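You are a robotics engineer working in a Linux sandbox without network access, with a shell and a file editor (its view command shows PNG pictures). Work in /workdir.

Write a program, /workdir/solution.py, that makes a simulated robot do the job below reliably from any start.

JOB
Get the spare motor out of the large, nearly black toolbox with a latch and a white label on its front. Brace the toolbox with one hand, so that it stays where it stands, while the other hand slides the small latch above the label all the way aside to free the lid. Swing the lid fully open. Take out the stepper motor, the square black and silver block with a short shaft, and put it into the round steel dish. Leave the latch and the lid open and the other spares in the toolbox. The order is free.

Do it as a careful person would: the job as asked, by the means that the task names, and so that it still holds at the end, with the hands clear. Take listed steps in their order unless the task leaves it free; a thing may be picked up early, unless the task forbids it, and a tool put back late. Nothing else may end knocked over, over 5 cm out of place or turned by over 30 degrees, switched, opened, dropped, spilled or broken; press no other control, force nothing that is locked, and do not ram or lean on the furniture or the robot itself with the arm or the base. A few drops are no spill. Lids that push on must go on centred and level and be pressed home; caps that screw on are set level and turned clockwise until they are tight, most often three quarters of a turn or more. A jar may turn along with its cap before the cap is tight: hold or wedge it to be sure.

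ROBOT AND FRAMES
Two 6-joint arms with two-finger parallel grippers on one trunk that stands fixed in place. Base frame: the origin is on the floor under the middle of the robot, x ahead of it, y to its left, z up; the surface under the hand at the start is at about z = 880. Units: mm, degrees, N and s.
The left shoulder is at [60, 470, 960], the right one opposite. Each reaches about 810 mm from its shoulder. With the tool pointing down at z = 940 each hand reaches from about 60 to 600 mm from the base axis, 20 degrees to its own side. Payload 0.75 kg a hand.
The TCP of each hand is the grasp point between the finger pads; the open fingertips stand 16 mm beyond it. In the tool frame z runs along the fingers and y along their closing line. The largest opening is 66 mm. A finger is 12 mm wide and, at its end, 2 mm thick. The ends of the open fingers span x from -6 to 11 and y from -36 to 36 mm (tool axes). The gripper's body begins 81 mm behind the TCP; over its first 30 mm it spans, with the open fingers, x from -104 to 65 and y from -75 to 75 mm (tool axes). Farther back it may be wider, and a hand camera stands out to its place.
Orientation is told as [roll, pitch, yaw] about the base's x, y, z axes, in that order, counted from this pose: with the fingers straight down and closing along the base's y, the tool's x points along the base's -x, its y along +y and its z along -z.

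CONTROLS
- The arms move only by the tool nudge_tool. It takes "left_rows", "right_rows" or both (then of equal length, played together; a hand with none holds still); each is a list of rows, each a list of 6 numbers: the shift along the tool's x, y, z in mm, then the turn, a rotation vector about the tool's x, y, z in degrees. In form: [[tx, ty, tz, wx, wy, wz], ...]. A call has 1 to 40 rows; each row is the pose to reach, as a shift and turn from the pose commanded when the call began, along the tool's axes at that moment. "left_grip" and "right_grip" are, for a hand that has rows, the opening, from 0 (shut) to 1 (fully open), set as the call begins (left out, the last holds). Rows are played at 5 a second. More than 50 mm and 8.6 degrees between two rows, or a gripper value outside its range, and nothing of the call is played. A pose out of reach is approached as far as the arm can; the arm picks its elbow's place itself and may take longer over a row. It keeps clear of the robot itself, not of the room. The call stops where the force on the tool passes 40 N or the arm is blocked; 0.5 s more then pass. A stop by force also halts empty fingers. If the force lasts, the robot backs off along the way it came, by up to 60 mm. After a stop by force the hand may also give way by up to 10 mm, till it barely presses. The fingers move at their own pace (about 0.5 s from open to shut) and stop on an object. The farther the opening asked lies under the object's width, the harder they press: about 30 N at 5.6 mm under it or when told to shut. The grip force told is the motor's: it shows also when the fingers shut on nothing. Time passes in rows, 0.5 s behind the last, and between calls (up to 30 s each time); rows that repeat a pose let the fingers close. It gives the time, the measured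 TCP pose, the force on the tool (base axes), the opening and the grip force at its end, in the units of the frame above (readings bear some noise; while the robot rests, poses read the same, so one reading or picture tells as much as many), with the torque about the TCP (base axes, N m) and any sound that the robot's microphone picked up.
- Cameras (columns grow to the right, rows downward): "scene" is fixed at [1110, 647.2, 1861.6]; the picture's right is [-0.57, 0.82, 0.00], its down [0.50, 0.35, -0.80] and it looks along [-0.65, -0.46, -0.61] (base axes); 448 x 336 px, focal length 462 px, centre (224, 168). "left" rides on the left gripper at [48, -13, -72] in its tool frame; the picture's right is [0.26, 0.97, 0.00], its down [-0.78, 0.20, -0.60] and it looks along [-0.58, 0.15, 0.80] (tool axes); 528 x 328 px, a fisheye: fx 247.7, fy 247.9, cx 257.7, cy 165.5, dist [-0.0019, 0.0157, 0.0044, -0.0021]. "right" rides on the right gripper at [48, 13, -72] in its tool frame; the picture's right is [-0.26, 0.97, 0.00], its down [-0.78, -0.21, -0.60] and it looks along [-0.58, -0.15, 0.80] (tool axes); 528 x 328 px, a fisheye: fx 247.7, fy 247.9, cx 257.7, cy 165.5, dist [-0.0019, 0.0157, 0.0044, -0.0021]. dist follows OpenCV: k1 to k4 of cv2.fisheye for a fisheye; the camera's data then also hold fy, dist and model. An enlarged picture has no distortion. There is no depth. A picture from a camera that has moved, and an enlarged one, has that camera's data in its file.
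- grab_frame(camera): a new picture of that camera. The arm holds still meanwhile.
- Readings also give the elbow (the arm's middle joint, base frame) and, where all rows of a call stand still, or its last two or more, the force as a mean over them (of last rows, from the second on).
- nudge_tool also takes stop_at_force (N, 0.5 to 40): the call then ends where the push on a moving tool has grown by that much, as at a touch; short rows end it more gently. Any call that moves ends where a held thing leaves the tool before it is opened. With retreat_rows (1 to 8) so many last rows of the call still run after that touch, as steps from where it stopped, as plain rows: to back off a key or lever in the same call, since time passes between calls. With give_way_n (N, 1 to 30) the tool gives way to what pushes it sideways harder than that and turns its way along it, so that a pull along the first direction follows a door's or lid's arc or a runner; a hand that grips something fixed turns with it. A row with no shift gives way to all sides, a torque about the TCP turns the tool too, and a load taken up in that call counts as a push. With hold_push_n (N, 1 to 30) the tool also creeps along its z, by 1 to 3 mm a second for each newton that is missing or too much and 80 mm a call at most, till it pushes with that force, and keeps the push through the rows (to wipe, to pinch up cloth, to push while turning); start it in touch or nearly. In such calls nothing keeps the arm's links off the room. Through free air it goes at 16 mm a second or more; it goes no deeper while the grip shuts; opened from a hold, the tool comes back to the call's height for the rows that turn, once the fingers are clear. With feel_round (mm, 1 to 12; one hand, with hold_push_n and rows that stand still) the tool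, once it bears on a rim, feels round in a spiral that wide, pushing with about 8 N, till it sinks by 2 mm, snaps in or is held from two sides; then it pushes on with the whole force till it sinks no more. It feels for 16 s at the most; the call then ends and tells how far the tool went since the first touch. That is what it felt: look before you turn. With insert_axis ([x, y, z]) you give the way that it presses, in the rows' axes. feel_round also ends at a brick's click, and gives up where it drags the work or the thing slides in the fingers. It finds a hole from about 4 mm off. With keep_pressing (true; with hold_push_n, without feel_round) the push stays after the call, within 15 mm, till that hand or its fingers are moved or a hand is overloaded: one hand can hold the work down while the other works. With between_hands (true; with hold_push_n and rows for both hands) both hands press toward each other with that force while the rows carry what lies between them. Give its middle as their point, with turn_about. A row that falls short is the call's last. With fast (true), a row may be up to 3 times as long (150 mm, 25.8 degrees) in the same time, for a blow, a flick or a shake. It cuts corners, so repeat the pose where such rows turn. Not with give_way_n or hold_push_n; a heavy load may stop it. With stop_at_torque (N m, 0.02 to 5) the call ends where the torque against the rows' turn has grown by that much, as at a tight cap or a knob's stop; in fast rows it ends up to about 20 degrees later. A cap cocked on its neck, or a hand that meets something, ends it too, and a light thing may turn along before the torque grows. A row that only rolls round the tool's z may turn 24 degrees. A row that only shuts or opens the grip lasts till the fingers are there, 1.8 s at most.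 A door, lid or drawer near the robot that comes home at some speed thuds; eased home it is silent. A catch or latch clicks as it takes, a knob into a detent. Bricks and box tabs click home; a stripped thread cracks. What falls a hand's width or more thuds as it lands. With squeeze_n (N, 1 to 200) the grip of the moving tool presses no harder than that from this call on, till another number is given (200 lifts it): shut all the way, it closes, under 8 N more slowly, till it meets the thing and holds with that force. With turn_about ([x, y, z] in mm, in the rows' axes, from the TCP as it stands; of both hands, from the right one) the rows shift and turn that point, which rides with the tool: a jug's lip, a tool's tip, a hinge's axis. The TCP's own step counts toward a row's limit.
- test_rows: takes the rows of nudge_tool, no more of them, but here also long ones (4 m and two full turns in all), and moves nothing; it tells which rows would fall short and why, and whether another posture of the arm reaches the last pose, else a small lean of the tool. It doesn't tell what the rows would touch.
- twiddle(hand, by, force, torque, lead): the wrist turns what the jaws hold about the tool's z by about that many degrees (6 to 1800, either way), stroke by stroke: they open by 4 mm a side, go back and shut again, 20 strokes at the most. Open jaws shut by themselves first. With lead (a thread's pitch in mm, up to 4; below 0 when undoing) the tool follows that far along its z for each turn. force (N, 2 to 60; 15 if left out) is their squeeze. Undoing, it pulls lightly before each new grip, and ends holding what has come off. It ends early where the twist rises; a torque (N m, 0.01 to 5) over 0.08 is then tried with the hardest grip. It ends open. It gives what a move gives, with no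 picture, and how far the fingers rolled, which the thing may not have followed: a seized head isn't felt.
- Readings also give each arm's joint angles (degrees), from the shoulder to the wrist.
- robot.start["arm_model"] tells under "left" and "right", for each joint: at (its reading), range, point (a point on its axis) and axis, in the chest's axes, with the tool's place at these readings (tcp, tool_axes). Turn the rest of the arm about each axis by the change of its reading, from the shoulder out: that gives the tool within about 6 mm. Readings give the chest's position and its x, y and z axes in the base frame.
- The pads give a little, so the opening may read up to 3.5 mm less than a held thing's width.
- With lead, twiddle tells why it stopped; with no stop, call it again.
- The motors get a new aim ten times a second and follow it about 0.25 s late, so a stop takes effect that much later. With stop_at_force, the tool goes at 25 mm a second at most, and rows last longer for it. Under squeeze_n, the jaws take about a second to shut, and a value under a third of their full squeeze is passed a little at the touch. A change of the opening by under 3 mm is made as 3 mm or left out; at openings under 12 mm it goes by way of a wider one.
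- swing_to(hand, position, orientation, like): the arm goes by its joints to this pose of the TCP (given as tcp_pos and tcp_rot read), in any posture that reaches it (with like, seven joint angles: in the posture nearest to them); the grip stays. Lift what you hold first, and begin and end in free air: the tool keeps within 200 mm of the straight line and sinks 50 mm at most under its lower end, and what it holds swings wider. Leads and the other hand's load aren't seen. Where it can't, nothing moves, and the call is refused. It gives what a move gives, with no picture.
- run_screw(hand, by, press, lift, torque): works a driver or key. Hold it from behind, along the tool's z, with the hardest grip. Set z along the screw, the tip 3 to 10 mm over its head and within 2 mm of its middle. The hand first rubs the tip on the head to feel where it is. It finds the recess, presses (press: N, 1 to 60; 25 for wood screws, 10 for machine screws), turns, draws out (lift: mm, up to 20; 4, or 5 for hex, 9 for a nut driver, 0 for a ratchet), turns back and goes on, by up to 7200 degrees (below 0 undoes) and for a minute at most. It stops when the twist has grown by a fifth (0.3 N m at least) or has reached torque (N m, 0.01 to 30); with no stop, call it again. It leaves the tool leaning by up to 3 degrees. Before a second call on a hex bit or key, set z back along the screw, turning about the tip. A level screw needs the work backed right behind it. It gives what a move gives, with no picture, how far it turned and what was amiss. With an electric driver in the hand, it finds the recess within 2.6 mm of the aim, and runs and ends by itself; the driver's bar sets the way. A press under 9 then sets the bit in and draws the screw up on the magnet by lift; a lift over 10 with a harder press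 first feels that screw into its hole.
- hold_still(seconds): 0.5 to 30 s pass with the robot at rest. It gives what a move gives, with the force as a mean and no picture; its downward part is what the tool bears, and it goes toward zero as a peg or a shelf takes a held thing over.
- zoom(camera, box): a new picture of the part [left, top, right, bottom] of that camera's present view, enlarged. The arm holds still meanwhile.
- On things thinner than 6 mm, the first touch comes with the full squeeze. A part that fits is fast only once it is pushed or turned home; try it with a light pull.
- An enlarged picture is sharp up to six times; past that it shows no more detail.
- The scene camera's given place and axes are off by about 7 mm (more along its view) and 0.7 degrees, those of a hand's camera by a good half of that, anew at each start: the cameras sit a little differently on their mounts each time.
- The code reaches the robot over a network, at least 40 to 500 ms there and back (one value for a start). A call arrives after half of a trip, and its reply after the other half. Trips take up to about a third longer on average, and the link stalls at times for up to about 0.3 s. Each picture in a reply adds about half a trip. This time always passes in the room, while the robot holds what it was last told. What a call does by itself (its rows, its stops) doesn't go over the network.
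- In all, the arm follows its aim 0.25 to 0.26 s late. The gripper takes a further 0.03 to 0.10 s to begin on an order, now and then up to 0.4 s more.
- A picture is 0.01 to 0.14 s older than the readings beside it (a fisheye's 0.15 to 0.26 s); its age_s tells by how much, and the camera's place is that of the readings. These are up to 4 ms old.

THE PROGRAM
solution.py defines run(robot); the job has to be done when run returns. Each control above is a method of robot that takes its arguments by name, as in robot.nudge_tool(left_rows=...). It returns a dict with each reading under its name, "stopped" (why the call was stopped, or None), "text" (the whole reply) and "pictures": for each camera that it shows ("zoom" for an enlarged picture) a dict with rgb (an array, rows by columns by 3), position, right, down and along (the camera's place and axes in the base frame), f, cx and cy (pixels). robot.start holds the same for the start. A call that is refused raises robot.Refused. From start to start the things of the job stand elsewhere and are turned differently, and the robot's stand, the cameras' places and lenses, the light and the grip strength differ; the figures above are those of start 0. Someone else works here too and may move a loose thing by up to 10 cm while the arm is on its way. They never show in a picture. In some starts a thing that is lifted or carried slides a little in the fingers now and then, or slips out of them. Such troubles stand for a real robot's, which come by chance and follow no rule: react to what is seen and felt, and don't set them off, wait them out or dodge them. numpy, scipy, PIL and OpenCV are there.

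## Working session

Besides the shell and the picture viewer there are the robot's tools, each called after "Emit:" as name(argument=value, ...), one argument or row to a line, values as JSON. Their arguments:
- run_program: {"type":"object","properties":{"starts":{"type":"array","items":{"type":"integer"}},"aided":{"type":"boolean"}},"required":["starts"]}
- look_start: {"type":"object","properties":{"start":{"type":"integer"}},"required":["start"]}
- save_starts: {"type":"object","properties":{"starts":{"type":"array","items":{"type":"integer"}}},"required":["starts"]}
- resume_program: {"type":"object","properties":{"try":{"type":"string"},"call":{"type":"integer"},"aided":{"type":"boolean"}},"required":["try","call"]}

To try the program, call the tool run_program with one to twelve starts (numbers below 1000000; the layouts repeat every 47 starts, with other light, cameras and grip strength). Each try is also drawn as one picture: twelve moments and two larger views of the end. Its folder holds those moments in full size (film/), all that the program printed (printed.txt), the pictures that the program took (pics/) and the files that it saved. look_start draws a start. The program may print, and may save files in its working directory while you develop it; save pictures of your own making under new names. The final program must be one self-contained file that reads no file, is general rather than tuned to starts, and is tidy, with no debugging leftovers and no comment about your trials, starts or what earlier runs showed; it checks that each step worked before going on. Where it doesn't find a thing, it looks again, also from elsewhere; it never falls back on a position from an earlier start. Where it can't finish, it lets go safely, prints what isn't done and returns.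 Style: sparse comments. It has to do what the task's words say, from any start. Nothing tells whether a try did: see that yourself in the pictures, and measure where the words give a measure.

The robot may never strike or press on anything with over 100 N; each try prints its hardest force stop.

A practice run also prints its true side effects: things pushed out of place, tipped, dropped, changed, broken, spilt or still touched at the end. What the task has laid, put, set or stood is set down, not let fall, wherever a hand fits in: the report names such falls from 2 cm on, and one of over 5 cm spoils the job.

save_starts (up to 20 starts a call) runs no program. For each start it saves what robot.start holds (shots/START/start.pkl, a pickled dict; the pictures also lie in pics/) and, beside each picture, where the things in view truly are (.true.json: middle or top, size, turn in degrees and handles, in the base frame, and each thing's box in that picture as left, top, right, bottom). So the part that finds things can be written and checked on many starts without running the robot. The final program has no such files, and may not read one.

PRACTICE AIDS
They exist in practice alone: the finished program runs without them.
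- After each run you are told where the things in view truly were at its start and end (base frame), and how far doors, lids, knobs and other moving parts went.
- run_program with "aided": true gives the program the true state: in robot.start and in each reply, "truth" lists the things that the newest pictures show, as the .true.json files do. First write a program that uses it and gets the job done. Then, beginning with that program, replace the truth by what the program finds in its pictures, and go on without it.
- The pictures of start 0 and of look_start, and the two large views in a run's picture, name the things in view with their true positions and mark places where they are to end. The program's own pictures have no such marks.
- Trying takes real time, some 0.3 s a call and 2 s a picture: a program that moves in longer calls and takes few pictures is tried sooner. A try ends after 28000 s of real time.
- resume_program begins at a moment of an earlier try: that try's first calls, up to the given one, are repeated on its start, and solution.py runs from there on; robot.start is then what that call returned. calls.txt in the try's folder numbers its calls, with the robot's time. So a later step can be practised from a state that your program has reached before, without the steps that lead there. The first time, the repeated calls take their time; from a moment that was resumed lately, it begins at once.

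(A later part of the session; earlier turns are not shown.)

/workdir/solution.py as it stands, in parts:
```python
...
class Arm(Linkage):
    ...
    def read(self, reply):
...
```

```bash
cd /workdir && cat > unused.py <<'E'
import ast,re,collections
s=open('solution.py').read()
t=ast.parse(s)
names=[]
for n in ast.walk(t):
    if isinstance(n,(ast.FunctionDef,ast.ClassDef)): names.append(n.name)
for n in t.body:
    if isinstance(n,ast.Assign):
        for x in ast.walk(n.targets[0]):
            if isinstance(x,ast.Name): names.append(x.id)
for n in ast.walk(t):
    if isinstance(n,ast.Attribute) and isinstance(n.ctx,ast.Store): names.append(n.attr)
for nm in set(names):
    if len(re.findall(r'\b'+nm+r'\b',s))<2: print('unused',nm)
loads={n.attr for n in ast.walk(t) if isinstance(n,ast.Attribute) and isinstance(n.ctx,ast.Load)}
for n in ast.walk(t):
    if isinstance(n,ast.Attribute) and isinstance(n.ctx,ast.Store) and n.attr not in loads: print('attr never read',n.attr,n.lineno)
for f in ast.walk(t):
    if isinstance(f,ast.FunctionDef):
        st={x.id for x in ast.walk(f) if isinstance(x,ast.Name) and isinstance(x.ctx,ast.Store)}|{a.arg for a in f.args.args}
        ld={x.id for x in ast.walk(f) if isinstance(x,ast.Name) and isinstance(x.ctx,ast.Load)}
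        u=st-ld-{'_','self'}
        if u: print(f.name,f.lineno,u)
E
python3 unused.py
```

```text
unused run
```

```bash
cd /workdir && sed -n 1130,1620p solution.py | head -c 29500
```

```text
        self.robot = robot
        self.hands = self.right, self.left = Hand(robot, "right"), Hand(robot, "left")
        self.right.partner, self.left.partner = self.left, self.right
        self.box = self.dish = self.table_edge = self.spots = None
        self.lid, self.label, self.setbacks, self.views = 0.0, 0.0, 0, []
        self.chance = np.random.default_rng(0)
        self.retreat = None

    def box_blocks(self, hollow=False):
        if self.box is None:
            return []
        return [*(block(self.box, *part) for part in (*(WALLS if hollow else [BODY]), FITTINGS)), block(self.box @ lid_pose(self.lid), *LID)]

    def dish_blocks(self, hollow=False):
        if self.dish is None:
            return []
        r = DISH_RADIUS
        if hollow:
            return [block(self.dish @ pose(turn(a * Z)), (r - 8, -20, 0), (r, 20, DISH_HEIGHT)) for a in range(0, 360, 30)]
        return [block(self.dish @ pose(turn(a * Z)), (-r, -r / 2, 0), (r, r / 2, DISH_HEIGHT)) for a in (0, 45, 90, 135)]

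    def around(self):
        return BACKDROP + self.dish_blocks()

    def obstacles(self, hand):
        return self.box_blocks() + self.around() + hand.partner.blocks()

    def shaken(self, options):
        """After setbacks the costs are shaken, so that another way gets its turn."""
        return [(cost + 0.7 * np.clip(self.setbacks - 1, 0, 4) * self.chance.random(), plan) for cost, plan in options]

    def cheapest(self, options, extra, what):
        plan = least_costly(self.shaken(options), extra)[1]
        if plan is None:
            raise NoWay(f"found no way {what}")
        return plan

    def go(self, hand, target, opening=OPEN, pace=40.0):
        if not len(hand.cargo):
            hand.opening = opening
        goal = hand.posture(target)
        if goal is None:
            raise NoWay(f"the {hand.name} hand cannot reach")
        hand.travel(goal, self.obstacles(hand), pace)

    def withdraw(self):
        """Take a hand that is close to things out again, by the way noted for it."""
        if self.retreat:
            hand, poses = self.retreat
            self.retreat = None
            hand.move(*poses, pace=8, load=0)

    def park(self, hand):
        if not len(hand.cargo):
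            hand.opening = OPEN
        if np.abs(hand.q - PARKED).max() > 5:
            hand.travel(PARKED, self.obstacles(hand))

    def look(self, hand, points, margin):
        view = hand.look(points, margin)
        hand.partner.hide_from(view)
        return view

    def scene_view(self):
        reply = self.robot.grab_frame(camera="scene")
        view = View(reply["pictures"]["scene"], camera_pose(reply["pictures"]["scene"]))
        for hand in self.hands:
            hand.hide_from(view)
        return view

    def anchor(self, hand, view, known, seen):
        """Take the hand's true pose from where it sees a thing whose pose is known."""
        tool = known @ inv(seen) @ hand.tool
        far, angle = gap(tool, hand.reading)
        if far > 60 or angle > 14:
            raise Lost("a thing is no longer where it was")
        hand.locate(tool)
        view.camera = hand.tool @ hand.camera

    def fix_on_outline(self, hand, least=0.5):
        view = self.look(hand, apply(self.box, box_corners(self.lid)), 0.25)
        quality, seen = find_box(view, self.lid, near(self.box, 60, 10), yaw_of(self.box) + np.arange(-12, 13, 4))
        if quality < least:
            raise Lost("the toolbox is not where it was")
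        self.anchor(hand, view, self.box, seen)
        return view

    def fix_from_around(self, hand):
        """A side that is seen edge-on mirrors the table, so a poor fit of the outline is tried again from nearby."""
        start, back = hand.tool, -heading(hand.bearing(self.box[:3, 3]))
        aside = np.cross(Z, back)
        for shift in (50 * back + 20 * Z, 70 * Z + 20 * back, *(80 * k * aside + 30 * (back + Z) for k in (1, -1))):
            with contextlib.suppress(Lost):
                return self.fix_on_outline(hand, 0.6)
            with contextlib.suppress(NoWay):
                self.go(hand, shifted(start, shift))
        return self.fix_on_outline(hand)

    def calibrate(self, hand):
        for change in (0, 22, -22):
            if not hand.calibrated:
                if change:
                    hand.travel(PARKED + (change, 0, 0, 0, 0, 0), self.obstacles(hand))
                hand.calibrate()

    # ---- finding the toolbox and the dish

    def look_out(self, x, y, azimuth):
        for hand in self.hands:
            hand.locate(hand.reading)
            self.go(hand, placed(aimed(azimuth * hand.side, 62), hand.camera[:3, 3], (x, 30 - y * hand.side, 1300)))
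        views = [(hand.look_around(), hand) for hand in self.hands]
        self.views += [view for view, _ in views]
        return views

    def sight_box(self, view, hand, lids):
        """The toolbox as one camera has it: the view, and for each lid angle the fit's quality, pose and evidence."""
        if self.box is None or lids == [0]:
            places, yaws = BENCH[BENCH[:, 0] > 270], range(0, 180, 8)
        else:
            places, yaws = near(self.box, 150), yaw_of(self.box) + np.arange(-40, 41, 8)
        fits = [find_box(view, lid, places, yaws) for lid in lids]
        quality, box = max(fits, key=lambda fit: fit[0])
        if quality > 0.45 and hand:
            view = self.look(hand, apply(box, box_corners(max(lids))), 0.15)
            fits = [max(fit_box(view, box, lid), find_box(view, lid, near(box, 48), yaw_of(box) + np.arange(-8, 9, 8)),
                        key=lambda fit: fit[0]) for lid in lids]
        return view, {lid: (quality, box, box_evidence(view, box, lid) if quality else 0) for lid, (quality, box) in zip(lids, fits)}

    def settle_box(self, sightings, lids):
        lid = max(lids, key=lambda lid: sum(max(fits[lid][2], 0) for _, fits in sightings) + {0: 25, LID_OPEN: 45}.get(lid, 0))
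        quality, best, _ = max((fits[lid] for _, fits in sightings), key=lambda fit: fit[0])
        if quality < 0.62:
            return False
        boxes, weights, label = [], [], 0.0
        for view, fits in sightings:
            quality, box, _ = fits[lid]
            if quality > 0.58 and gap(box, best)[0] < 80 and abs(wrap(yaw_of(box) - yaw_of(best), 180)) < 15:
                box = box if box[:3, 0] @ best[:3, 0] > 0 else box @ REVERSED
                label += label_evidence(view, box) - label_evidence(view, box @ REVERSED)
                boxes.append(levelled(view, box))
                weights.append(quality - 0.5)
        box = boxes[0]
        for k in range(1, len(boxes)):
            box = blend(box, boxes[k], weights[k] / sum(weights[:k + 1]))
        self.box, self.lid, self.label = box @ REVERSED if lids == [0] and label < 0 else box, lid, abs(label)
        return True

    def find_front(self):
        """Face a long side of the toolbox, to tell by the label whether it is the front."""
        eyes = [((x / 120) ** 2 + ((abs(y) - 260) / 60) ** 2, apply(self.box, (x, y, 270)))
                for x, y in grid((-120, 0, 120), (-260, -200, 200, 260))]
        points = np.r_[corners(*BODY), grid(np.arange(-85, 86, 34), (-63, 67), [44])]
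        view = self.fix_from_around(self.take_viewpoint(apply(self.box, points), eyes)[0])
        label = label_evidence(view, self.box) - label_evidence(view, self.box @ REVERSED)
        if abs(label) < 0.25:
            raise Lost("did not find the toolbox's label")
        self.box = self.box if label > 0 else self.box @ REVERSED

    def sight_dish(self, view, hand):
        quality, dish = find_dish(view, BENCH[distances(BENCH, self.box_blocks()) > 45])
        if quality > 0.3 and hand:
            view = self.look(hand, apply(dish, circle(DISH_RADIUS, DISH_HEIGHT, 8)[:, 0]), 0.5)
            view.hide(apply(self.box, corners(BODY[0], LID[1])))
            quality, dish = find_dish(view, near(dish, 40, 6))
        return quality, dish

    def settle_dish(self, sightings, least):
        quality, dish = max(sightings, key=lambda fit: fit[0])
        if quality > least:
            self.dish = flat_pose(*np.mean([d[:2, 3] for q, d in sightings if q > least - 0.1 and gap(d, dish)[0] < 70], 0), 0)
        return quality > least

    def settle_edge(self):
        """Where the table begins in front of the robot."""
        xs, ys = np.arange(150, 330, 5), np.arange(-300, 400, 10)
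        shares = [view.at(view.woody, grid(xs, ys, [TABLE]), 0).reshape(len(xs), -1).mean(1) for view in self.views]
        self.table_edge = np.median([xs[np.argmax(share >= 0.5 * share.max())] for share in shares])

    def survey(self, lids):
        """Find the toolbox, with its lid at one of these angles, and the dish. Any but the first angle is checked from all lookouts."""
        self.views, self.spots, sightings = [], None, []
        for k, lookout in enumerate(np.roll(BOX_LOOKOUTS, -(self.setbacks // 3), 0)):
            views = self.look_out(*lookout)
            sightings += [self.sight_box(view, hand, lids) for view, hand in views]
            found = self.settle_box(sightings, lids)
            if k == 0 and not (found and self.lid == lids[0]):
                sightings.append(self.sight_box(self.scene_view(), None, lids))
                found = self.settle_box(sightings, lids)
            if found and self.lid == lids[0]:
                break
        if not found:
            raise Failed("did not find the toolbox")
        dishes = [self.sight_dish(view, hand) for view, hand in views]
        for lookout in DISH_LOOKOUTS:
            if self.settle_dish(dishes, 0.68):
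                break
            dishes += [self.sight_dish(view, hand) for view, hand in self.look_out(*lookout)]
        else:
            if not self.settle_dish(dishes + [self.sight_dish(self.scene_view(), None)], 0.5):
                raise Failed("did not find the dish")
        self.settle_edge()
        if lids == [0] and self.label < 0.45 + 0.3 * self.setbacks:
            self.find_front()

    def take_viewpoint(self, points, eyes):
        """Bring a hand to where these points show, and give it and its pose; eyes are (cost, place of the camera)."""
        options = []
        for hand, (cost, eye) in itertools.product(self.hands, eyes):
            for aside, dip, roll in itertools.product((-40, 0, 40), (30, 45, 60, 75, 90), range(-135, 136, 45)):
                T = placed(aimed(hand.bearing(eye) + aside, dip, roll), hand.camera[:3, 3], eye)
                effort = hand.effort([T])
                if effort < math.inf:
                    options.append((cost + effort + tight(hand.sees(T, points), 2, 30) + (roll / 150) ** 2 + (aside / 80) ** 2, (hand, T)))
        things = self.box_blocks() + self.around()
        hand, T = self.cheapest(options, lambda plan: tight(plan[0].room([plan[1]], things), 35, 70), "to get a view")
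        self.park(hand.partner)
        self.go(hand, T)
        return hand, T


# ---------------------------------------------------------------- latch and lid

LATCH_LINE = np.array([0, -72.8, 85.0])
BRACE_FORCE, LEAST_COUNTER, OVERLOAD = 28.0, 5.0, 37.0
BRACE_STANCES = {(58, 0): 0.6, (66, 0): 0.0, (74, 0): 0.0,  # dip and roll: cost
                 **{(dip, roll): cost for dip, cost in ((12, 3.0), (20, 1.8), (28, 0.8), (32, 0.6), (36, 0.4), (45, 0.2)) for roll in (-90, 90)}}


def latch_tip(R):
    """The opening and the point of the tool to push the latch with. Fingers that lie along the front are kept close together."""
    opening = OPEN if R[1, 1] < 0.7 else 22.0
    return opening, np.array([-1.3, opening / 2, TIP_Z])


def lowest_tip(R):
    """The opening and the point of the tool to press with: both tips together, or the back of the lower one.
    The fingers' narrow sides are slippery."""
    if abs(R[2, 1]) < 0.1:
        return 0.0, TIP
    return OPEN, TIP - np.sign(R[2, 1]) * (OPEN / 2 + 1) * Y


class Brace:
    """A hand that presses on the lid and meets a push along a direction."""

    def __init__(self, hand, tip, direction):
        self.hand, self.tip, self.direction, self.rest = hand, tip, direction, hand.q
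        self.press, self.counter = BRACE_FORCE, LEAST_COUNTER

    def lean(self, part=1.0):
        """Only the soft joints push back; shoulder and elbow are stiff enough."""
        give = self.hand.give(self.rest, self.tip)
        self.hand.hold(self.rest, -part * (self.press * give @ Z + part * self.counter * give @ self.direction * (1, 0, 0, 1, 0, 1)))

    def bear_down(self):
        """Press harder in steps, and less hard after a force stop."""
        self.counter = LEAST_COUNTER
        while True:
            try:
                for part in (0.3, 0.6, 1):
                    self.lean(part)
                    self.rest = self.hand.q if part == 0.3 else self.rest
                break
            except Stopped:
                self.press -= 2
                if self.press < 12:
                    raise
        self.rest = self.hand.q

    def drift(self):
        return apply(self.hand.fk(self.hand.q), self.tip) - apply(self.hand.fk(self.rest), self.tip)

    def holds(self):
        drift = self.drift()
        return drift[2] > -4 and np.linalg.norm(drift) < 14

    def meet(self, push):
        """Push back and press harder as the push grows. A stretched arm is prone to force stops, and is moved less."""
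        stretched = self.hand.q[2] < STRETCHED + 3
        yielded = max(0.0, self.drift() @ self.direction - 0.7) * (push > 0)
        counter = np.clip(0.7 * (push + yielded), LEAST_COUNTER, 10)
        if abs(counter - self.counter) > (3.5 if stretched else 2):
            if counter > self.counter and not stretched:
                self.press += np.clip(31 - np.linalg.norm(self.hand.force), 0, 4)
            self.counter = counter
            self.lean()


class Opener(Bench):
    def __init__(self, robot):
        super().__init__(robot)
        self.unlatched, self.lid_tries = False, 0

    def at(self, R, tool_point, box_point):
        return self.box @ placed(R, tool_point, box_point)

    def facing(self, R, box_point, distance, aside=0.0):
        """A pose that has this point of the toolbox in the camera's free field."""
        return self.at(R, np.array([48 - 0.24 * distance, aside, distance - 72]), box_point)

    def fix_on_label(self, hand, margin=0.35):
        view = hand.look(apply(self.box, np.r_[LABEL, corners((-14, -74, 73), (40, -63, 96))]), margin)
        seen = find_label(view, self.box)
        if seen is None:
            raise Lost("the label is not where it was")
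        self.anchor(hand, view, self.box, seen)
        return view

    # ---- latch

    def on_latch(self, R, x, out=0.0):
        return self.at(R, latch_tip(R)[1], LATCH_LINE + (x, -out, 0))

    def latch_poses(self, R):
        slant = max(0.0, R[1, 1])
        close = (150, 45) if latch_tip(R)[0] < OPEN else (145 + 32 * slant, 0)
        return [self.facing(R, (5, -63, 48), 215), self.facing(R, (12 - 9 * slant, -66, 60), *close),
                self.on_latch(R, -24, 6), self.on_latch(R, 27)]

    def brace_poses(self, stance, spot):
        R = aimed(*stance)
        on_lid = [self.at(R, lowest_tip(R)[1], spot + off) for off in (30 * Z - 30 * R[:, 2], 0, -12 * Z)]
        lookout = aimed(stance[0], np.clip(stance[1], 28, 42), stance[2] or -90)
        return [self.facing(lookout, (spot[0] / 3, 0, 70), 280, -140 * np.sign(lookout[2, 1])), *on_lid]

    def brace_options(self, hand):
        options = []
        for x, y in itertools.product((-99, -87, -80, -72, -50, -25, 0, 25, 50, 72, 87, 99), (-36, -30, -22, 0, 25, 46)):
            spot = np.array([x, y, LID[1][2]])
            straight = hand.bearing(apply(self.box, spot)) - yaw_of(self.box)
            overhang = max(0.0, 290 - apply(self.box, spot)[0])
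            for aside, (dip, roll) in itertools.product((-32, -16, 0, 16, 32), BRACE_STANCES):
                stance = (straight + aside, dip, roll)
                cost = (x / 74) ** 6 + ((y + 60) / (24 if x < 0 else 30)) ** 2 + (aside / 45) ** 2 + (overhang / 15) ** 2
                cost += BRACE_STANCES[dip, roll]
                options.append((cost + hand.effort(self.brace_poses(stance, spot)), (stance, spot)))
        return [option for option in options if option[0] < math.inf]

    def plan_brace(self, hand, R, options):
        helper = hand.partner
        busy = self.around() + [b for T in self.latch_poses(R) for b in hand.blocks(hand.posture(T))]

        def crowding(plan):
            poses, opening = self.brace_poses(*plan), lowest_tip(aimed(*plan[0]))[0]
            cost = 0.0
            for T, things, behind, least, ample in ((poses[2], busy, None, 18, 45), (poses[2], self.box_blocks(), 60, 5, 18)):
                cost += tight(helper.room([T], things, opening, behind), least, ample) if cost < math.inf else 0
            return cost + (tight(helper.room(poses[:2], busy, OPEN), 18, 35) if cost < math.inf else 0)

        return least_costly(options, crowding)

    def plan_latch(self):
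        braces = {hand: self.shaken(self.brace_options(hand)) for hand in self.hands}
        floor = {hand: min((cost for cost, _ in braces[hand]), default=math.inf) for hand in self.hands}
        options, chosen = [], {}
        for hand, azimuth, dip in itertools.product(self.hands, range(36, 87, 7), (12, 18, 25, 31, 37, 44)):
            cost = hand.effort(self.latch_poses(aimed(azimuth, dip))) + ((azimuth - 78) / 20) ** 2 + ((dip - 37) / 14) ** 2
            options.append((cost + floor[hand.partner], (hand, azimuth, dip)))

        def further(plan):
            hand, R = plan[0], aimed(*plan[1:])
            cost = tight(hand.room(self.latch_poses(R), self.around(), latch_tip(R)[0]), 6, 35)
            if cost == math.inf or len(chosen) >= 8 and any(chosen.values()):
                return math.inf
            more, chosen[plan] = self.plan_brace(hand, R, braces[hand.partner])
            return cost + more - floor[hand.partner]

        plan = self.cheapest(options, further, "to the latch with the toolbox braced")
        return plan[0], aimed(*plan[1:]), *chosen[plan]

    def push_latch(self, hand, R, brace, offset, deeper):
        """Push the thumb ridge in short steps, harder as needed, until the latch is at its end; the bracing hand pushes back."""
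        along, start, tip = self.box[:3, 0], offset - RIDGE_HALF, latch_tip(R)[1]
        hand.move(self.on_latch(R, start - 23, 16))
        hand.settle(self.on_latch(R, start - 21, 6), 2.0, 6)
        for back in (17, 13, 9):
            hand.move(self.on_latch(R, start - back, 5.5), pace=5)
        idle = hand.felt(tip, along)
        hand.move(self.on_latch(R, start - 6, 1 - deeper), pace=2, load=0)
        softness = 1000 * np.radians(hand.give(hand.q, tip) @ along) @ hand.levers(hand.q, tip) @ along
        step = np.clip(1.8 * softness, 1.1, 2.2)
        place, drift = apply(inv(self.box) @ hand.tool, tip), brace.drift()
        advance, push, sliding, stuck = 0.0, 0.0, [], 0

        def push_on(by, force):
            target, load = self.on_latch(R, place[0] + by, -deeper), hand.give(hand.q, tip) @ along * force
            if hand.swivelling or force > 2:
                hand.swivel(tip, target, load)
            else:
                hand.move(target, pace=20, load=load)

        for _ in range(70):
            push_on(np.clip(2 * step - advance, 0.3, step), push + 0.3)
            before, place = place, apply(inv(self.box) @ hand.tool, tip)
            advance, push = place[0] - before[0], max(0.1, hand.felt(tip, along) - idle)
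            if not brace.holds() or place[0] < start - 18 or hand.swivelling and np.abs(place - LATCH_LINE)[1:].max() > 5:
                break
            brace.meet(push)
            stuck = stuck + 1 if advance < 0.4 * step else 0
            beyond = place[0] - max(0.0, (brace.drift() - drift) @ along) - (LATCH_TRAVEL - RIDGE_HALF)
            if not stuck and beyond > offset + 6 - LATCH_TRAVEL:
                sliding.append(push)
            rise = push - np.median(sliding or [math.inf])
            home = stuck and beyond > -9 and rise > (5 if beyond < -2.5 else 2.5 if stuck == 1 else 1.2)
            home = home or push > 11 and (beyond > -1 and rise > 1.4 or beyond > 2.5)
            if home or beyond > 6 or push > 26 or hand.swivelling and np.linalg.norm(hand.force) > OVERLOAD:
                break
        for left in (0.6, 0.25):
            push_on(-1, push * left)
            brace.meet(push * left * (left > 0.5))

    def work_latch(self, hand, R, brace):
        """Push and look in turn, until the latch is seen at its end. After a slip the fingertip is set deeper."""
        offset = deeper = 0.0
        for pushes_left in range(6, -1, -1):
            before, offset = offset, latch_offset(self.fix_on_label(hand), self.box)
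            if offset > LATCH_TRAVEL - 0.6 or min(before, offset) > LATCH_TRAVEL - 2:
                return
            if not pushes_left:
                raise Failed("the latch is not all the way aside")
            try:
                self.push_latch(hand, R, brace, offset, deeper)
                deeper = min(deeper + 1, 2)
            except Stopped:
                brace.press = min(brace.press - 1, BRACE_FORCE)
                brace.bear_down()
            x = apply(inv(self.box) @ hand.tool, latch_tip(R)[1])[0]
            hand.move(self.on_latch(R, x - 7, 4), self.on_latch(R, x - 14, 25), pace=6)
            if not brace.holds():
                raise Lost("the bracing hand slipped")
            brace.meet(0.0)
            hand.move(self.latch_poses(R)[1])

    def slide_latch(self):
        hand, R, stance, spot = self.plan_latch()
        helper = hand.partner
        far, close = self.latch_poses(R)[:2]
        self.go(helper, self.brace_poses(stance, spot)[0])
        self.go(hand, far, latch_tip(R)[0])
        self.fix_on_label(hand, 0.6)
        self.fix_from_around(helper)
        alike = [(cost, plan) for cost, plan in self.shaken(self.brace_options(helper)) if plan[0][2] == stance[2]]
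        stance, spot = self.plan_brace(hand, R, alike)[1] or (stance, spot)
        _, above, on_lid, _ = self.brace_poses(stance, spot)
        hand.move(close)
        if latch_offset(self.fix_on_label(hand), self.box) < LATCH_TRAVEL - 0.6:
            opening, tip = lowest_tip(aimed(*stance))
            self.go(helper, above, opening, 25)
            aside = np.zeros(3)
            try:
                if not helper.touch_down(on_lid, 20):
                    raise Lost("the bracing hand did not meet the lid")
                brace, helper.pressing = Brace(helper, tip, self.box[:3, 0]), True
                brace.bear_down()
                self.work_latch(hand, R, brace)
            except Lost:
                aside = -18 * self.box[:3, 1]  # a finger beside the lid would catch its lip on the way up
                raise
            finally:
                helper.pressing = False
                with contextlib.suppress(Stopped):
                    helper.hold(helper.q)
                clear = shifted(helper.tool, aside + 2 * Z)
                helper.move(clear, shifted(clear, 12 * (Z - clear[:3, 2])), shifted(above, aside), pace=10)
                hand.move(far)
        self.unlatched = True
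        self.park(helper)

    # ---- lid

    def under_lid(self, R, angle, lid_point):
        """A pose with the lower fingertip, by its corner nearest to the toolbox, at a point of the lid."""
        tip = np.array([TIP_X + 5 * np.clip(R[1, 0] / 0.15, -1, 1), -np.sign(R[2, 1]) * OPEN / 2, TIP_Z])
        return self.at(R, tip, apply(lid_pose(angle), lid_point))

    def lid_poses(self, R, x):
        aside, label = -np.sign(R[2, 1]) * OPEN / 2, LABEL.mean(0)
        return [self.facing(R, label, 235, 1.6 * aside), self.facing(R, label, 180, 1.2 * aside), self.under_lid(R, 0, (x, -64, 82)),
                *(self.under_lid(R, angle, (x, -45, z)) for angle, z in ((22, 78), (60, 88), (LID_OPEN + 2, 88)))]

    def lip_lookout(self, hand, R, x):
        """Cost and pose of the place nearest to the lip from which the label still shows."""
        lip, things = self.lid_poses(R, x)[2], self.box_blocks() + self.around()
        shifts = grid(range(-30, 91, 10), range(-90, -29, 10), range(-20, 31, 10)) @ self.box[:3, :3].T
        margins = hand.sees(lip, apply(self.box, outline(LABEL, (5, 2, 5, 2))[:, 0]) - shifts[:, None])
        options = [(np.linalg.norm(shift) / 30 + tight(margin, 8, 26) / 4, shifted(lip, shift)) for shift, margin in zip(shifts, margins)]
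        return least_costly(sorted(options, key=lambda option: option[0])[:25],
                            lambda T: math.inf if hand.effort([T]) == math.inf else tight(hand.room([T], things, OPEN), 14, 22) / 4)

    def plan_lid(self):
```

```bash
cd /workdir && sed -n 1620,2140p solution.py | head -c 29800
```

```text
    def plan_lid(self):
        options = []
        for hand, azimuth, dip, roll, x in itertools.product(self.hands, range(34, 147, 8), (8, 14, 20, 26), (-90, 90), (-48, -60, -72)):
            R = aimed(azimuth, dip, roll)
            cost = hand.effort(self.lid_poses(R, x)) + ((azimuth - 90) / 30) ** 2 + ((dip - 18) / 10) ** 2 + ((x + 56) / 20) ** 2
            options.append((cost, (hand, R, x)))

        def further(plan):
            cost = tight(plan[0].room(self.lid_poses(*plan[1:])[:3], self.around(), OPEN), 8, 30)
            return cost + (0.4 * min(self.lip_lookout(*plan)[0], 5) if cost < math.inf else 0)

        return self.cheapest(options, further, "to the lid's lip")

    def open_lid(self):
        """Raise the lid by its lip, then reach under it and push it over to its stop."""
        hand, R, x = self.plan_lid()
        far, close = self.lid_poses(R, x)[:2]
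        self.park(hand.partner)
        self.go(hand, far)
        self.fix_on_label(hand, 0.6)
        hand.move(close)
        self.fix_on_label(hand)
        closest = self.lip_lookout(hand, R, x)[1]
        if closest is not None:
            hand.move(closest, pace=10)
            with contextlib.suppress(Lost):
                self.fix_on_label(hand, 0.2)

        def at(angle, y, z):
            return self.under_lid(R, angle, (x, y, z))

        start, under = max(self.lid - 6, 0), -64 + 2 * min(self.lid_tries, 3)
        self.lid_tries += 1
        try:
            hand.move(at(start, -92, 82))
            if start < 20:
                hand.settle(at(start, -73, 82), pace=8)
                hand.settle(at(start, under, 82), pace=4)
                hand.move(*[at(angle, under, 90) for angle in np.arange(start, 25, 2)], pace=4, load=0)
                hand.move(at(24, -66, 76), pace=6)
                start = 22
            hand.move(at(start, -45, 78), pace=6)
            hand.move(*[at(angle, -45, 88) for angle in np.arange(start + 2, 90, 3)], pace=7)
            hand.move(*[at(angle, -45, 88) for angle in (90, 92, 94, LID_OPEN, LID_OPEN + 2)], pace=3, load=0)
            self.lid = LID_OPEN
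        finally:
            hand.move(shifted(hand.tool, -20 * self.box[:3, 1]), shifted(hand.tool, -70 * self.box[:3, 1]), pace=10)


# ---------------------------------------------------------------- the motor's way to the dish

PINCH = TIP - 6.5 * Z
SHAFT_GRIPS = ((1.0, 22.0, 12.0), (1.8, 16.0, 13.0), (3.0, 15.0, 15.5))  # cost, opening, height over the face
BODY_GRIPS = ((0.0, 58.0, 3.0), (3.0, 45.0, 11.0))  # cost, opening, height over the middle


class Grasp:
    """A way to take the motor. The fingers close level but for the cant, which the motor will follow."""

    def __init__(self, hand, motor, opening, point, azimuth, dip, roll, cant=0):
        self.hand, self.opening, self.dip, self.roll, self.by_body = hand, opening, dip, roll, opening > 36
        R = aimed(azimuth, dip, roll)
        self.pose = placed(R @ turn(cant * X), PINCH, point)
        self.held = inv(placed(R, PINCH, point)) @ motor

    def set_downs(self, place):
        """(cost, pose) of ways to stand the motor at this place."""
        for aside, lean in itertools.product((0, -25, 25, -55, 55), (0, 8, -8, -15, -22)):
            R = aimed(self.hand.bearing(place) + aside, self.dip + lean, self.roll)
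            T = placed(R, apply(self.held, MOTOR_MIDDLE), place + (18 + 0.25 * abs(lean)) * Z)
            yield self.hand.effort([T, shifted(T, 30 * Z)]) + (lean / 9) ** 2 + (aside / 120) ** 2, T

    def raised(self, T, shift):
        T = shifted(T, shift)
        return self.hand.eased(T, apply(T @ self.held, MOTOR_MIDDLE))

    def way_back(self, T):
        back = shifted(T, -45 * T[:3, 2])
        return [back, self.hand.eased(shifted(back, 40 * Z), back[:3, 3])]


class Fetcher(Opener):
    def __init__(self, robot):
        super().__init__(robot)
        self.motor = self.grasp = self.trace = None
        self.laid, self.relays, self.tried = False, 0, []

    def middle(self):
        return apply(self.motor, MOTOR_MIDDLE)

    def top(self):
        """The frame of the motor's upper side."""
        return pose(turn(yaw_of(self.motor) * Z), self.middle() + 18 * Z)

    def in_box(self):
        return bool(distances([self.middle()], [block(self.box, *BODY)])[0] < 0)

    def in_dish(self):
        return np.linalg.norm((self.middle() - self.dish[:3, 3])[:2]) < DISH_RADIUS - 18

    # ---- finding it

    def floor(self, places):
        """The places, dropped onto the table or the floor of the toolbox or the dish."""
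        places = np.array(places, float) * (1, 1, 0) + TABLE * Z
        boxed = distances(places + 44 * Z, [block(self.box, *BODY)]) < 0
        dished = np.linalg.norm(places - self.dish[:3, 3], axis=1) < DISH_RADIUS
        return places + (FLOOR * boxed + DISH_FLOOR * dished)[:, None] * Z

    def floors_near(self, around, reach):
        places = near(pose(p=around), reach, 3)
        return self.floor(places[np.abs(distances(places + 44 * Z, [block(self.box, *BODY)]) + 1) > 12])

    def look_into_box(self, x):
        points = apply(self.box, grid(x + np.linspace(-54, 54, 5), np.linspace(-60, 64, 5), [40]))
        eyes = [((dx / 70) ** 2 + (y / 70) ** 2 + ((z - 290) / 100) ** 2, apply(self.box, (x + dx, y, z)))
                for dx, y, z in grid((-50, 0, 50), (-80, -40, 0), (250, 310))]
        hand, viewpoint = self.take_viewpoint(points, eyes)
        self.fix_on_outline(hand)
        if hand.sees(hand.tool, points) < 5:
            self.go(hand, viewpoint)
        view = self.look(hand, points, 0.2)
        quality, seen = find_in_box(view, self.floors_near(apply(self.box, (x, 0, 0)), 85))
        top = apply(seen, MOTOR_MIDDLE) + 18 * Z
        rise = (TABLE + FLOOR + 36 - top[2]) * Z
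        if quality < 0.6 or abs(rise[2]) > 28:
            raise Lost("the motor is not in the toolbox")
        view.camera = shifted(view.camera, rise)
        quality, box = fit_body(view, self.box, self.lid, top + rise)
        seen = self.box @ inv(box) @ shifted(seen, rise) if quality > 0.7 else seen
        self.motor = resting(np.r_[apply(seen, MOTOR_MIDDLE)[:2], TABLE + FLOOR + 18], yaw_of(seen), 90 * lying(seen))

    def look_at_table(self, around, reach):
        points = near(pose(p=around), reach / 2, reach / 2) + 20 * Z
        eyes = [((x * x + y * y) / 120 ** 2, np.r_[around[:2], TABLE] + (x, y, 290)) for x, y in grid((-120, -60, 0), (-120, -60, 0, 60, 120))]
        hand, _ = self.take_viewpoint(points, eyes)
        if np.linalg.norm((around - self.dish[:3, 3])[:2]) < DISH_RADIUS + 30:
            self.fix_on_dish(hand)
        view = self.look(hand, points, 0.6)
        quality, seen = find_in_open(view, self.floors_near(around, reach))
        if quality < 0.6:
            raise Lost("the motor is not on the table")
        middle, tilt = apply(seen, MOTOR_MIDDLE), tilt_of(seen) * lying(seen)
        self.motor = resting(view.on_level(view.project(middle), self.floor([middle])[0, 2] + middle_height(tilt)), yaw_of(seen), tilt)

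    def seek(self):
        """Look for the motor where it was last, then in the toolbox and farther around."""
        looks = [(self.look_into_box, x) for x in (-58, 55)]
        if self.trace is not None:
            outside = distances([np.r_[self.trace[:2], TABLE + 44]], [block(self.box, *BODY)])[0]
            looks = looks if outside < 100 else []
            looks.insert(2 * (outside < 0), (self.look_at_table, self.trace, 110))
            looks += [(self.look_at_table, self.trace + 130 * heading(a), 110) for a in range(0, 360, 72)]
        for look, *where in looks:
            try:
                return look(*where)
            except Stopped:
                raise
            except Failed:
                continue
        raise Lost("did not find the motor")

    # ---- planning

    def grasps(self, hand):
        """(cost, grasp) by the shaft or by the body. The ends of a lying motor are taken above its shaft."""
        straight, cants = hand.bearing(self.middle()), (0, -6, 6, -12, 12)
        if lying(self.motor):
            sides = (90, 270) if leaning(self.motor) else range(0, 360, 90)
            ways = [(opening, self.middle() + (height if a % 180 else 12) * Z, yaw_of(self.motor) + a, cant, cost + 1.5 * (a % 180 == 0))
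                    for (cost, opening, height), a, cant in itertools.product(BODY_GRIPS, sides, cants)]
        else:
            ways = [(BODY_GRIPS[0][1], self.middle(), yaw_of(self.motor) + a, 0, 0) for a in range(0, 360, 90)]
            ways += [(opening, apply(self.motor, height * Z), straight + aside, cant, cost)
                     for (cost, opening, height), aside, cant in itertools.product(SHAFT_GRIPS, range(-90, 91, 10), cants)]
        for dip, roll, (opening, point, azimuth, cant, cost) in itertools.product(range(90, 44, -5), (0, 180), ways):
            yield cost + ((90 - dip) / 32) ** 2 + (cant / 9) ** 2, Grasp(hand, self.motor, opening, point, azimuth, dip, roll, cant)

    def over_motor(self, grasp, height, roll=0):
        """A pose for looking at the motor, with the fingertips about so far above it."""
        distance, top, R = 88 + height / -grasp.pose[2, 2], self.top()[:3, 3], grasp.pose[:3, :3] @ turn(roll * Z)
        return grasp.hand.eased(placed(R, np.array([48 - 0.24 * distance, 0, distance - 72]), top), top)

    def plan_looks(self, grasp, things):
        """The cost, and two poses to look at the motor from: turned as for the grasp, or rolled where a wall would hide it."""
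        hand, face = grasp.hand, apply(self.top(), face_edges(5)[:, 0])

        def further(poses):
            effort = hand.effort([*poses, grasp.pose])
            if effort == math.inf:
                return effort
            hidden = sum(weight * blocked((T @ hand.camera)[:3, 3], face, things, 1).mean() for T, weight in zip(poses, (0.3, 1)))
            return 0.3 * effort + 7 * hidden + tight(hand.room(poses, things, OPEN), 5, 18)

        rolls = (0, -45, 45, -85, 85) if self.in_box() else (0,)
        return least_costly([((roll / 60) ** 2, [self.over_motor(grasp, height, roll) for height in (125, 70)]) for roll in rolls], further)

    def pick_poses(self, grasp):
        """Two poses on the way to the grasp, and those of the lift."""
        T, inward = grasp.pose, np.zeros(3)
        if self.in_box():
            inward = np.r_[0.3 * (apply(self.box, (math.copysign(58, apply(inv(self.box), self.middle())[0]), 0, 0)) - self.middle())[:2], 0]
        heights = (45, 80, 112) if self.in_box() else (45, 75) if self.in_dish() else (50,)
        return [self.over_motor(grasp, 70), shifted(T, -28 * T[:3, 2]), shifted(T, 16 * Z),
                *(grasp.raised(T, height * Z + inward) for height in heights)]

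    def brink(self, point):
        """Cost of having the motor near the table's edge."""
        return (max(0.0, self.table_edge + 85 - point[0]) / 22) ** 2

    def dish_spots(self):
        return [(0, self.dish[:3, 3] + DISH_FLOOR * Z)]

    def handover(self, spot, things):
        """Cost for the left hand of taking the motor from this spot, with some reach to spare."""
        hand, options = self.left, []
        bearing = hand.bearing(spot)
        for dip, (aside, roll) in itertools.product(range(90, 44, -5), ((0, 0), (-30, 180), (30, 180))):
            T = placed(aimed(bearing + aside, dip, roll), PINCH, spot + 48 * Z)
            options.append((((90 - dip) / 32) ** 2 + 0.7 * hand.effort([shifted(T, 10 * heading(bearing) + 25 * Z)]), T))
        return least_costly(options, lambda T: tight(hand.room([T], things, SHAFT_GRIPS[0][1]), 14, 34))[0]

    def bare_spots(self, grasp):
        """(cost, place) of bare spots on the table that both this grasp and the left hand reach, best first."""
        if self.spots is None:
            spots, things = grid(np.arange(self.table_edge + 45, 560, 20), np.arange(-200, 370, 20), [TABLE]), self.box_blocks() + self.around()
            patch = near(pose(), 55, 11) - TABLE * Z
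            patches = np.maximum(spots[:, None] + patch, (self.table_edge + 20, -np.inf, 0))
            wood = np.max([view.at(view.woody, patches, 0) for view in self.views], 0).mean(1)
            costs = [tight(room, 42, 125) + 30 * (1 - share) + self.brink(spot)
                     for spot, share, room in zip(spots, wood, distances(spots + 20 * Z, things))]
            self.spots = [(cost + self.handover(spot, things), spot) for cost, spot in zip(costs, spots) if cost < 9]
        reach = 590 + 200 * math.cos(math.radians(grasp.dip - 22))
        spots = [(cost + (max(0.0, math.dist(spot, grasp.hand.shoulder) - reach + 130) / 45) ** 2, cost, spot) for cost, spot in self.spots]
        return [(cost, spot) for _, cost, spot in sorted(spots, key=lambda spot: spot[0]) if cost < 14]

    def put_options(self, grasp, places):
        """The ways to stand the motor at these (cost, place) pairs, and how to reckon their further cost."""
        hand, things = grasp.hand, grown(self.box_blocks() + self.around(), 15)

        def further(T):
            back = grasp.way_back(T)
            if any(hand.posture(step) is None for step in back):
                return math.inf
            room = min(hand.room([T], things, grasp.opening, behind=55), 12 + hand.room(back, things, grasp.opening, behind=55))
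            return tight(room, 3, 30) + 0.1 * hand.effort([T, *(grasp.raised(T, z * Z) for z in (50, 85))])

        return [(cost + more, T) for cost, place in places for more, T in grasp.set_downs(place)], further

    def plan_put(self, grasp, places):
        hand, (options, further) = grasp.hand, self.put_options(grasp, places)
        options = [(cost + (np.abs(hand.posture(T) - hand.q).max() / 170) ** 2, T) for cost, T in options if cost < math.inf]
        return self.cheapest(options, further, "to set the motor down")

    def plan_pick(self):
        """A grasp, and the poses to look from before it."""
        things = (grown(self.box_blocks(hollow=True), 12 * (not self.in_box())) + BACKDROP
                  + grown(self.dish_blocks(hollow=True), 12 * (not self.in_dish())))
        onward = {}

        def way_on(grasp):
            hand, stance = grasp.hand, (grasp.hand, grasp.dip, grasp.roll, grasp.by_body)
            if stance not in onward:
                places = [(cost, spot + 20 * heading(hand.bearing(spot))) for cost, spot in self.dish_spots()]
                onward[stance] = least_costly(*self.put_options(grasp, places))[0]
                if hand is self.right and onward[stance] > 3:
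                    relay = 2.5 + 3 * self.relays + least_costly(*self.put_options(grasp, self.bare_spots(grasp)[:25]))[0]
                    onward[stance] = min(onward[stance], relay)
            return onward[stance]

        def further(grasp):
            hand = grasp.hand
            cost = tight(hand.room([grasp.pose], things, grasp.opening), 1, 10)
            if cost == math.inf:
                return cost
            poses = self.pick_poses(grasp)
            if hand.effort(poses) == math.inf:
                return math.inf
            return (cost + 0.3 * hand.effort(poses) + gap(poses[0], grasp.pose)[1] / 12 + way_on(grasp)
                    + tight(hand.room(poses, things, grasp.opening), 1, 6) + self.plan_looks(grasp, things)[0])

        def repeats(grasp):
            return sum(far < 25 and angle < 30 for far, angle in (gap(T, grasp.pose) for T in self.tried))

        options = [(cost + 0.5 * hand.effort([grasp.pose]) + 1.5 * repeats(grasp), grasp)
                   for hand in self.hands for cost, grasp in self.grasps(hand)]
        grasp = self.cheapest(options, further, "to take the motor")
        self.tried.append(grasp.pose)
        return grasp, self.plan_looks(grasp, things)[1]

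    # ---- taking and carrying it

    def fix_on_motor(self, hand, reach):
        view = self.look(hand, apply(self.top(), corners((-reach, -reach, 0), (reach, reach, 0))), 0.3 + 0.2 * lying(self.motor))
        eye = view.camera[:3, 3]
        for low, high in WALLS:
            if blocked(eye, apply(self.top(), 1.4 * face_edges(3)[:, 0]), [block(self.box, low, high)], 1).any():
                view.hide(apply(self.box, corners(low, high)), 2 * view.scale(self.middle()))
        quality, seen = find_again(view, self.floors_near(self.middle(), reach), self.motor, self.in_box())
        boxed_as_known = self.in_box() and gap(seen, self.motor)[0] < 20  # part of its face may mirror a dark wall
        if quality < (0.45 if boxed_as_known else 0.6):
            raise Lost("the motor is not where it was")
        twist = wrap(yaw_of(self.motor) - yaw_of(seen), 90)
        if abs(twist) > 10 or abs(seen[2, 3] - self.motor[2, 3]) > 0.45 * reach:
            raise Lost("the motor does not stand as it did")
        hand.locate(placed(turn(twist * Z), seen[:3, 3], self.motor[:3, 3]) @ hand.tool)

    def pick(self):
        try:
            grasp, (far, close) = self.plan_pick()
        except NoWay:
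            self.laid = self.in_dish()
            raise
        hand = grasp.hand
        above, before, *lift = self.pick_poses(grasp)
        self.park(hand.partner)
        self.go(hand, far)
        if self.in_box():
            with contextlib.suppress(Lost):
                self.fix_on_outline(hand)
        with contextlib.suppress(*[Lost] * self.in_box()):
            self.fix_on_motor(hand, 45)
        hand.settle(close, 2.5, 10)
        self.fix_on_motor(hand, 27)
        hand.grip(grasp.opening)
        if gap(close, above)[1] > 20:
            hand.move(above, pace=12)
        self.retreat = hand, [before, above]
        hand.settle(before, 1.2, 6)
        if grasp.opening < BODY_GRIPS[0][1]:
            with contextlib.suppress(*[Lost] * self.in_box()):
                self.fix_on_motor(hand, 14)
        hand.settle(blend(before, grasp.pose, 0.6), 1.2, 4)
        hand.move(grasp.pose, pace=3, load=0)
        self.grasp, self.laid, hand.cargo = grasp, False, apply(grasp.held, MOTOR_HULL)
        hand.grip(0.0, 5)
        self.check_hold()
        self.retreat = hand, lift
        hand.move(lift[0], pace=7, load=0)
        self.retreat = hand, lift[-1:]
        hand.move(*lift[1:], pace=12, load=0)
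        self.retreat = None

    def check_hold(self):
        hand = self.grasp.hand
        if not (hand.width > 25 if self.grasp.by_body else 1 < hand.width < 10):
            raise Lost("the motor is not in the fingers")
        self.motor = hand.tool @ self.grasp.held
        self.trace = self.middle()

    def carry(self, goal):
        """Take the motor to a pose by the way on which a slip does least harm: low, and well in from the table's edge."""
        hand, middle = self.grasp.hand, apply(self.grasp.held, MOTOR_MIDDLE)
        things, first, last = self.obstacles(hand), hand.q, hand.posture(goal)
        start, end = apply(hand.tool, middle), apply(goal, middle)
        if last is None or math.dist(start, end) < 70:
            return self.go(hand, goal)
        least = min(14, hand.clearance(first, things), hand.clearance(last, things))

        def posture_at(point):
            done, left = math.dist(start, point), math.dist(point, end)
            q = first + (last - first) * done / (done + left)
            T = hand.as_true(hand.fk(q))
            R = turn((hand.bearing(point) - hand.bearing(apply(T, middle))) * Z) @ T[:3, :3]
            return hand.ik(hand.as_read(placed(R, middle, point)), q)

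        def toll(point):
            q = posture_at(point)
            cost = 1 + awkward(q) / 2 + self.brink(point) + ((point[2] - 18 - TABLE) / 70) ** 2
            return cost if cost == math.inf else cost + 3 * tight(hand.clearance(q, things), least, 45)

        way = cheapest_way(start, end, toll)
        count = 0 if way is None else int(max(1.5 * len(way), np.abs(last - first).max() / 4)) + 2
        path = [posture_at(point) for point in along_way(way, count)] if count else [None]
        if any(q is None or hand.clearance(q, things) < 0.6 * least for q in path) or np.abs(np.diff(path, axis=0)).max() > 25:
            return self.go(hand, goal)
        hand.drive(path)

    def fix_on_dish(self, hand):
        view = self.look(hand, apply(self.dish, circle(DISH_RADIUS, DISH_HEIGHT, 8)[:, 0]), 0.45)
        view.hide(apply(self.box, corners(BODY[0], LID[1])))
        quality, seen = find_dish(view, near(self.dish, 130, 6))
        if quality < 0.35:
            raise Lost("the dish is not where it was")
        self.dish = flat_pose(*seen[:2, 3], 0)

    def set_down(self, target):
        hand = self.grasp.hand
        self.retreat = hand, [self.grasp.raised(target, 75 * Z)]
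        hand.move(self.grasp.raised(target, 50 * Z), shifted(target, 28 * Z), pace=12, load=0)
        self.check_hold()
        self.laid = True
        if not hand.touch_down(target, 25) or hand.tool[2, 3] > target[2, 3] + 20:
            raise Lost("the motor does not come to rest where it should")
        self.check_hold()
        hand.hold(hand.q)
        self.retreat = hand, self.grasp.way_back(hand.tool)
        self.let_go()
        self.withdraw()

    def let_go(self):
        hand, opening = self.grasp.hand, self.grasp.opening
        self.motor, self.grasp, hand.cargo = None, None, hand.cargo[:0]
        hand.grip(opening)

    def put_at(self, target):
        hand = self.grasp.hand
        self.carry(self.grasp.raised(target, 75 * Z))
        self.set_down(target)
        self.park(hand)

    def put_aside(self):
        self.relays += 1
        self.put_at(self.plan_put(self.grasp, self.bare_spots(self.grasp)[:120]))

    def put(self):
        """Stand the motor in the dish, or, where this hand cannot, on the table for the other one."""
        grasp, hand = self.grasp, self.grasp.hand
        self.check_hold()
        try:
            self.carry(grasp.raised(self.plan_put(grasp, self.dish_spots()), 85 * Z))
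            self.check_hold()
            self.fix_on_dish(hand)
            target = self.plan_put(grasp, self.dish_spots())
        except NoWay:
            self.setbacks += 1
            self.put_aside()
        else:
            self.put_at(target)


# ---------------------------------------------------------------- the job

LID_ANGLES = [LID_OPEN, 80, 62, 44, 22, 0]
SETBACKS, STEPS = 13, 90


class Job(Fetcher):
    def __init__(self, robot):
        super().__init__(robot)
        self.surveyed = self.opened = False

    def undone(self):
        states = {"the latch is not aside": self.unlatched, "the lid is not fully open": self.opened,
                  "the motor is not in the dish": self.laid and self.motor is not None and self.in_dish()}
        return [text for text, done in states.items() if not done]

    def take_stock(self):
        for hand in self.hands:
            self.calibrate(hand)
        self.survey(LID_ANGLES if self.lid_tries else [0])
        self.unlatched &= self.lid > 0 or not self.lid_tries
        self.surveyed, self.opened = True, self.lid == LID_OPEN

    def step(self):
        if self.grasp:
            self.put()
        elif not self.surveyed:
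            self.take_stock()
        elif not self.unlatched:
            self.slide_latch()
        elif not self.opened:
            self.open_lid()
            self.take_stock()
            if not self.opened:
                raise Failed("the lid did not come fully open")
        elif self.motor is None:
            self.seek()
        else:
            self.pick()

    def recover(self):
        """Set the motor down if it is held, get clear of things, and forget what may have changed."""
        self.surveyed = False
        if self.grasp:
            hand = self.grasp.hand
            hand.hold(hand.q)
            try:
                self.check_hold()
            except Lost:
                self.trace = apply(hand.tool @ self.grasp.held, MOTOR_MIDDLE)
                self.let_go()
        self.withdraw()
        if self.grasp:
            self.put_aside()
        self.motor = None
        for hand in self.hands:
            self.park(hand)

    def work(self):
        troubles = (Failed, self.robot.Refused)
        for _ in range(STEPS):
            if self.surveyed and not self.undone() or self.setbacks > SETBACKS:
                break
            try:
                self.step()
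            except troubles as trouble:
                print("Setback:", trouble)
                self.setbacks += 1
                for _ in range(3):
                    with contextlib.suppress(*troubles):
                        self.recover()
                        break
        if self.grasp:
            with contextlib.suppress(*troubles):
                self.put_aside()
        for hand in self.hands:
            with contextlib.suppress(*troubles):
                self.park(hand)
        print("Not done: " + "; ".join(self.undone()) if self.undone() else "Done: the toolbox is open and the motor is in the dish.")


def run(robot):
    Job(robot).work()
```

```bash
cd /workdir && tail -n 90 solution.py
```

```text
        except NoWay:
            self.setbacks += 1
            self.put_aside()
        else:
            self.put_at(target)


# ---------------------------------------------------------------- the job

LID_ANGLES = [LID_OPEN, 80, 62, 44, 22, 0]
SETBACKS, STEPS = 13, 90


class Job(Fetcher):
    def __init__(self, robot):
        super().__init__(robot)
        self.surveyed = self.opened = False

    def undone(self):
        states = {"the latch is not aside": self.unlatched, "the lid is not fully open": self.opened,
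                  "the motor is not in the dish": self.laid and self.motor is not None and self.in_dish()}
        return [text for text, done in states.items() if not done]

    def take_stock(self):
        for hand in self.hands:
            self.calibrate(hand)
        self.survey(LID_ANGLES if self.lid_tries else [0])
        self.unlatched &= self.lid > 0 or not self.lid_tries
        self.surveyed, self.opened = True, self.lid == LID_OPEN

    def step(self):
        if self.grasp:
            self.put()
        elif not self.surveyed:
            self.take_stock()
        elif not self.unlatched:
            self.slide_latch()
        elif not self.opened:
            self.open_lid()
            self.take_stock()
            if not self.opened:
                raise Failed("the lid did not come fully open")
        elif self.motor is None:
            self.seek()
        else:
            self.pick()

    def recover(self):
        """Set the motor down if it is held, get clear of things, and forget what may have changed."""
        self.surveyed = False
        if self.grasp:
            hand = self.grasp.hand
            hand.hold(hand.q)
            try:
                self.check_hold()
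            except Lost:
                self.trace = apply(hand.tool @ self.grasp.held, MOTOR_MIDDLE)
                self.let_go()
        self.withdraw()
        if self.grasp:
            self.put_aside()
        self.motor = None
        for hand in self.hands:
            self.park(hand)

    def work(self):
        troubles = (Failed, self.robot.Refused)
        for _ in range(STEPS):
            if self.surveyed and not self.undone() or self.setbacks > SETBACKS:
                break
            try:
                self.step()
            except troubles as trouble:
                print("Setback:", trouble)
                self.setbacks += 1
                for _ in range(3):
                    with contextlib.suppress(*troubles):
                        self.recover()
                        break
        if self.grasp:
            with contextlib.suppress(*troubles):
                self.put_aside()
        for hand in self.hands:
            with contextlib.suppress(*troubles):
                self.park(hand)
        print("Not done: " + "; ".join(self.undone()) if self.undone() else "Done: the toolbox is open and the motor is in the dish.")


def run(robot):
    Job(robot).work()
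```

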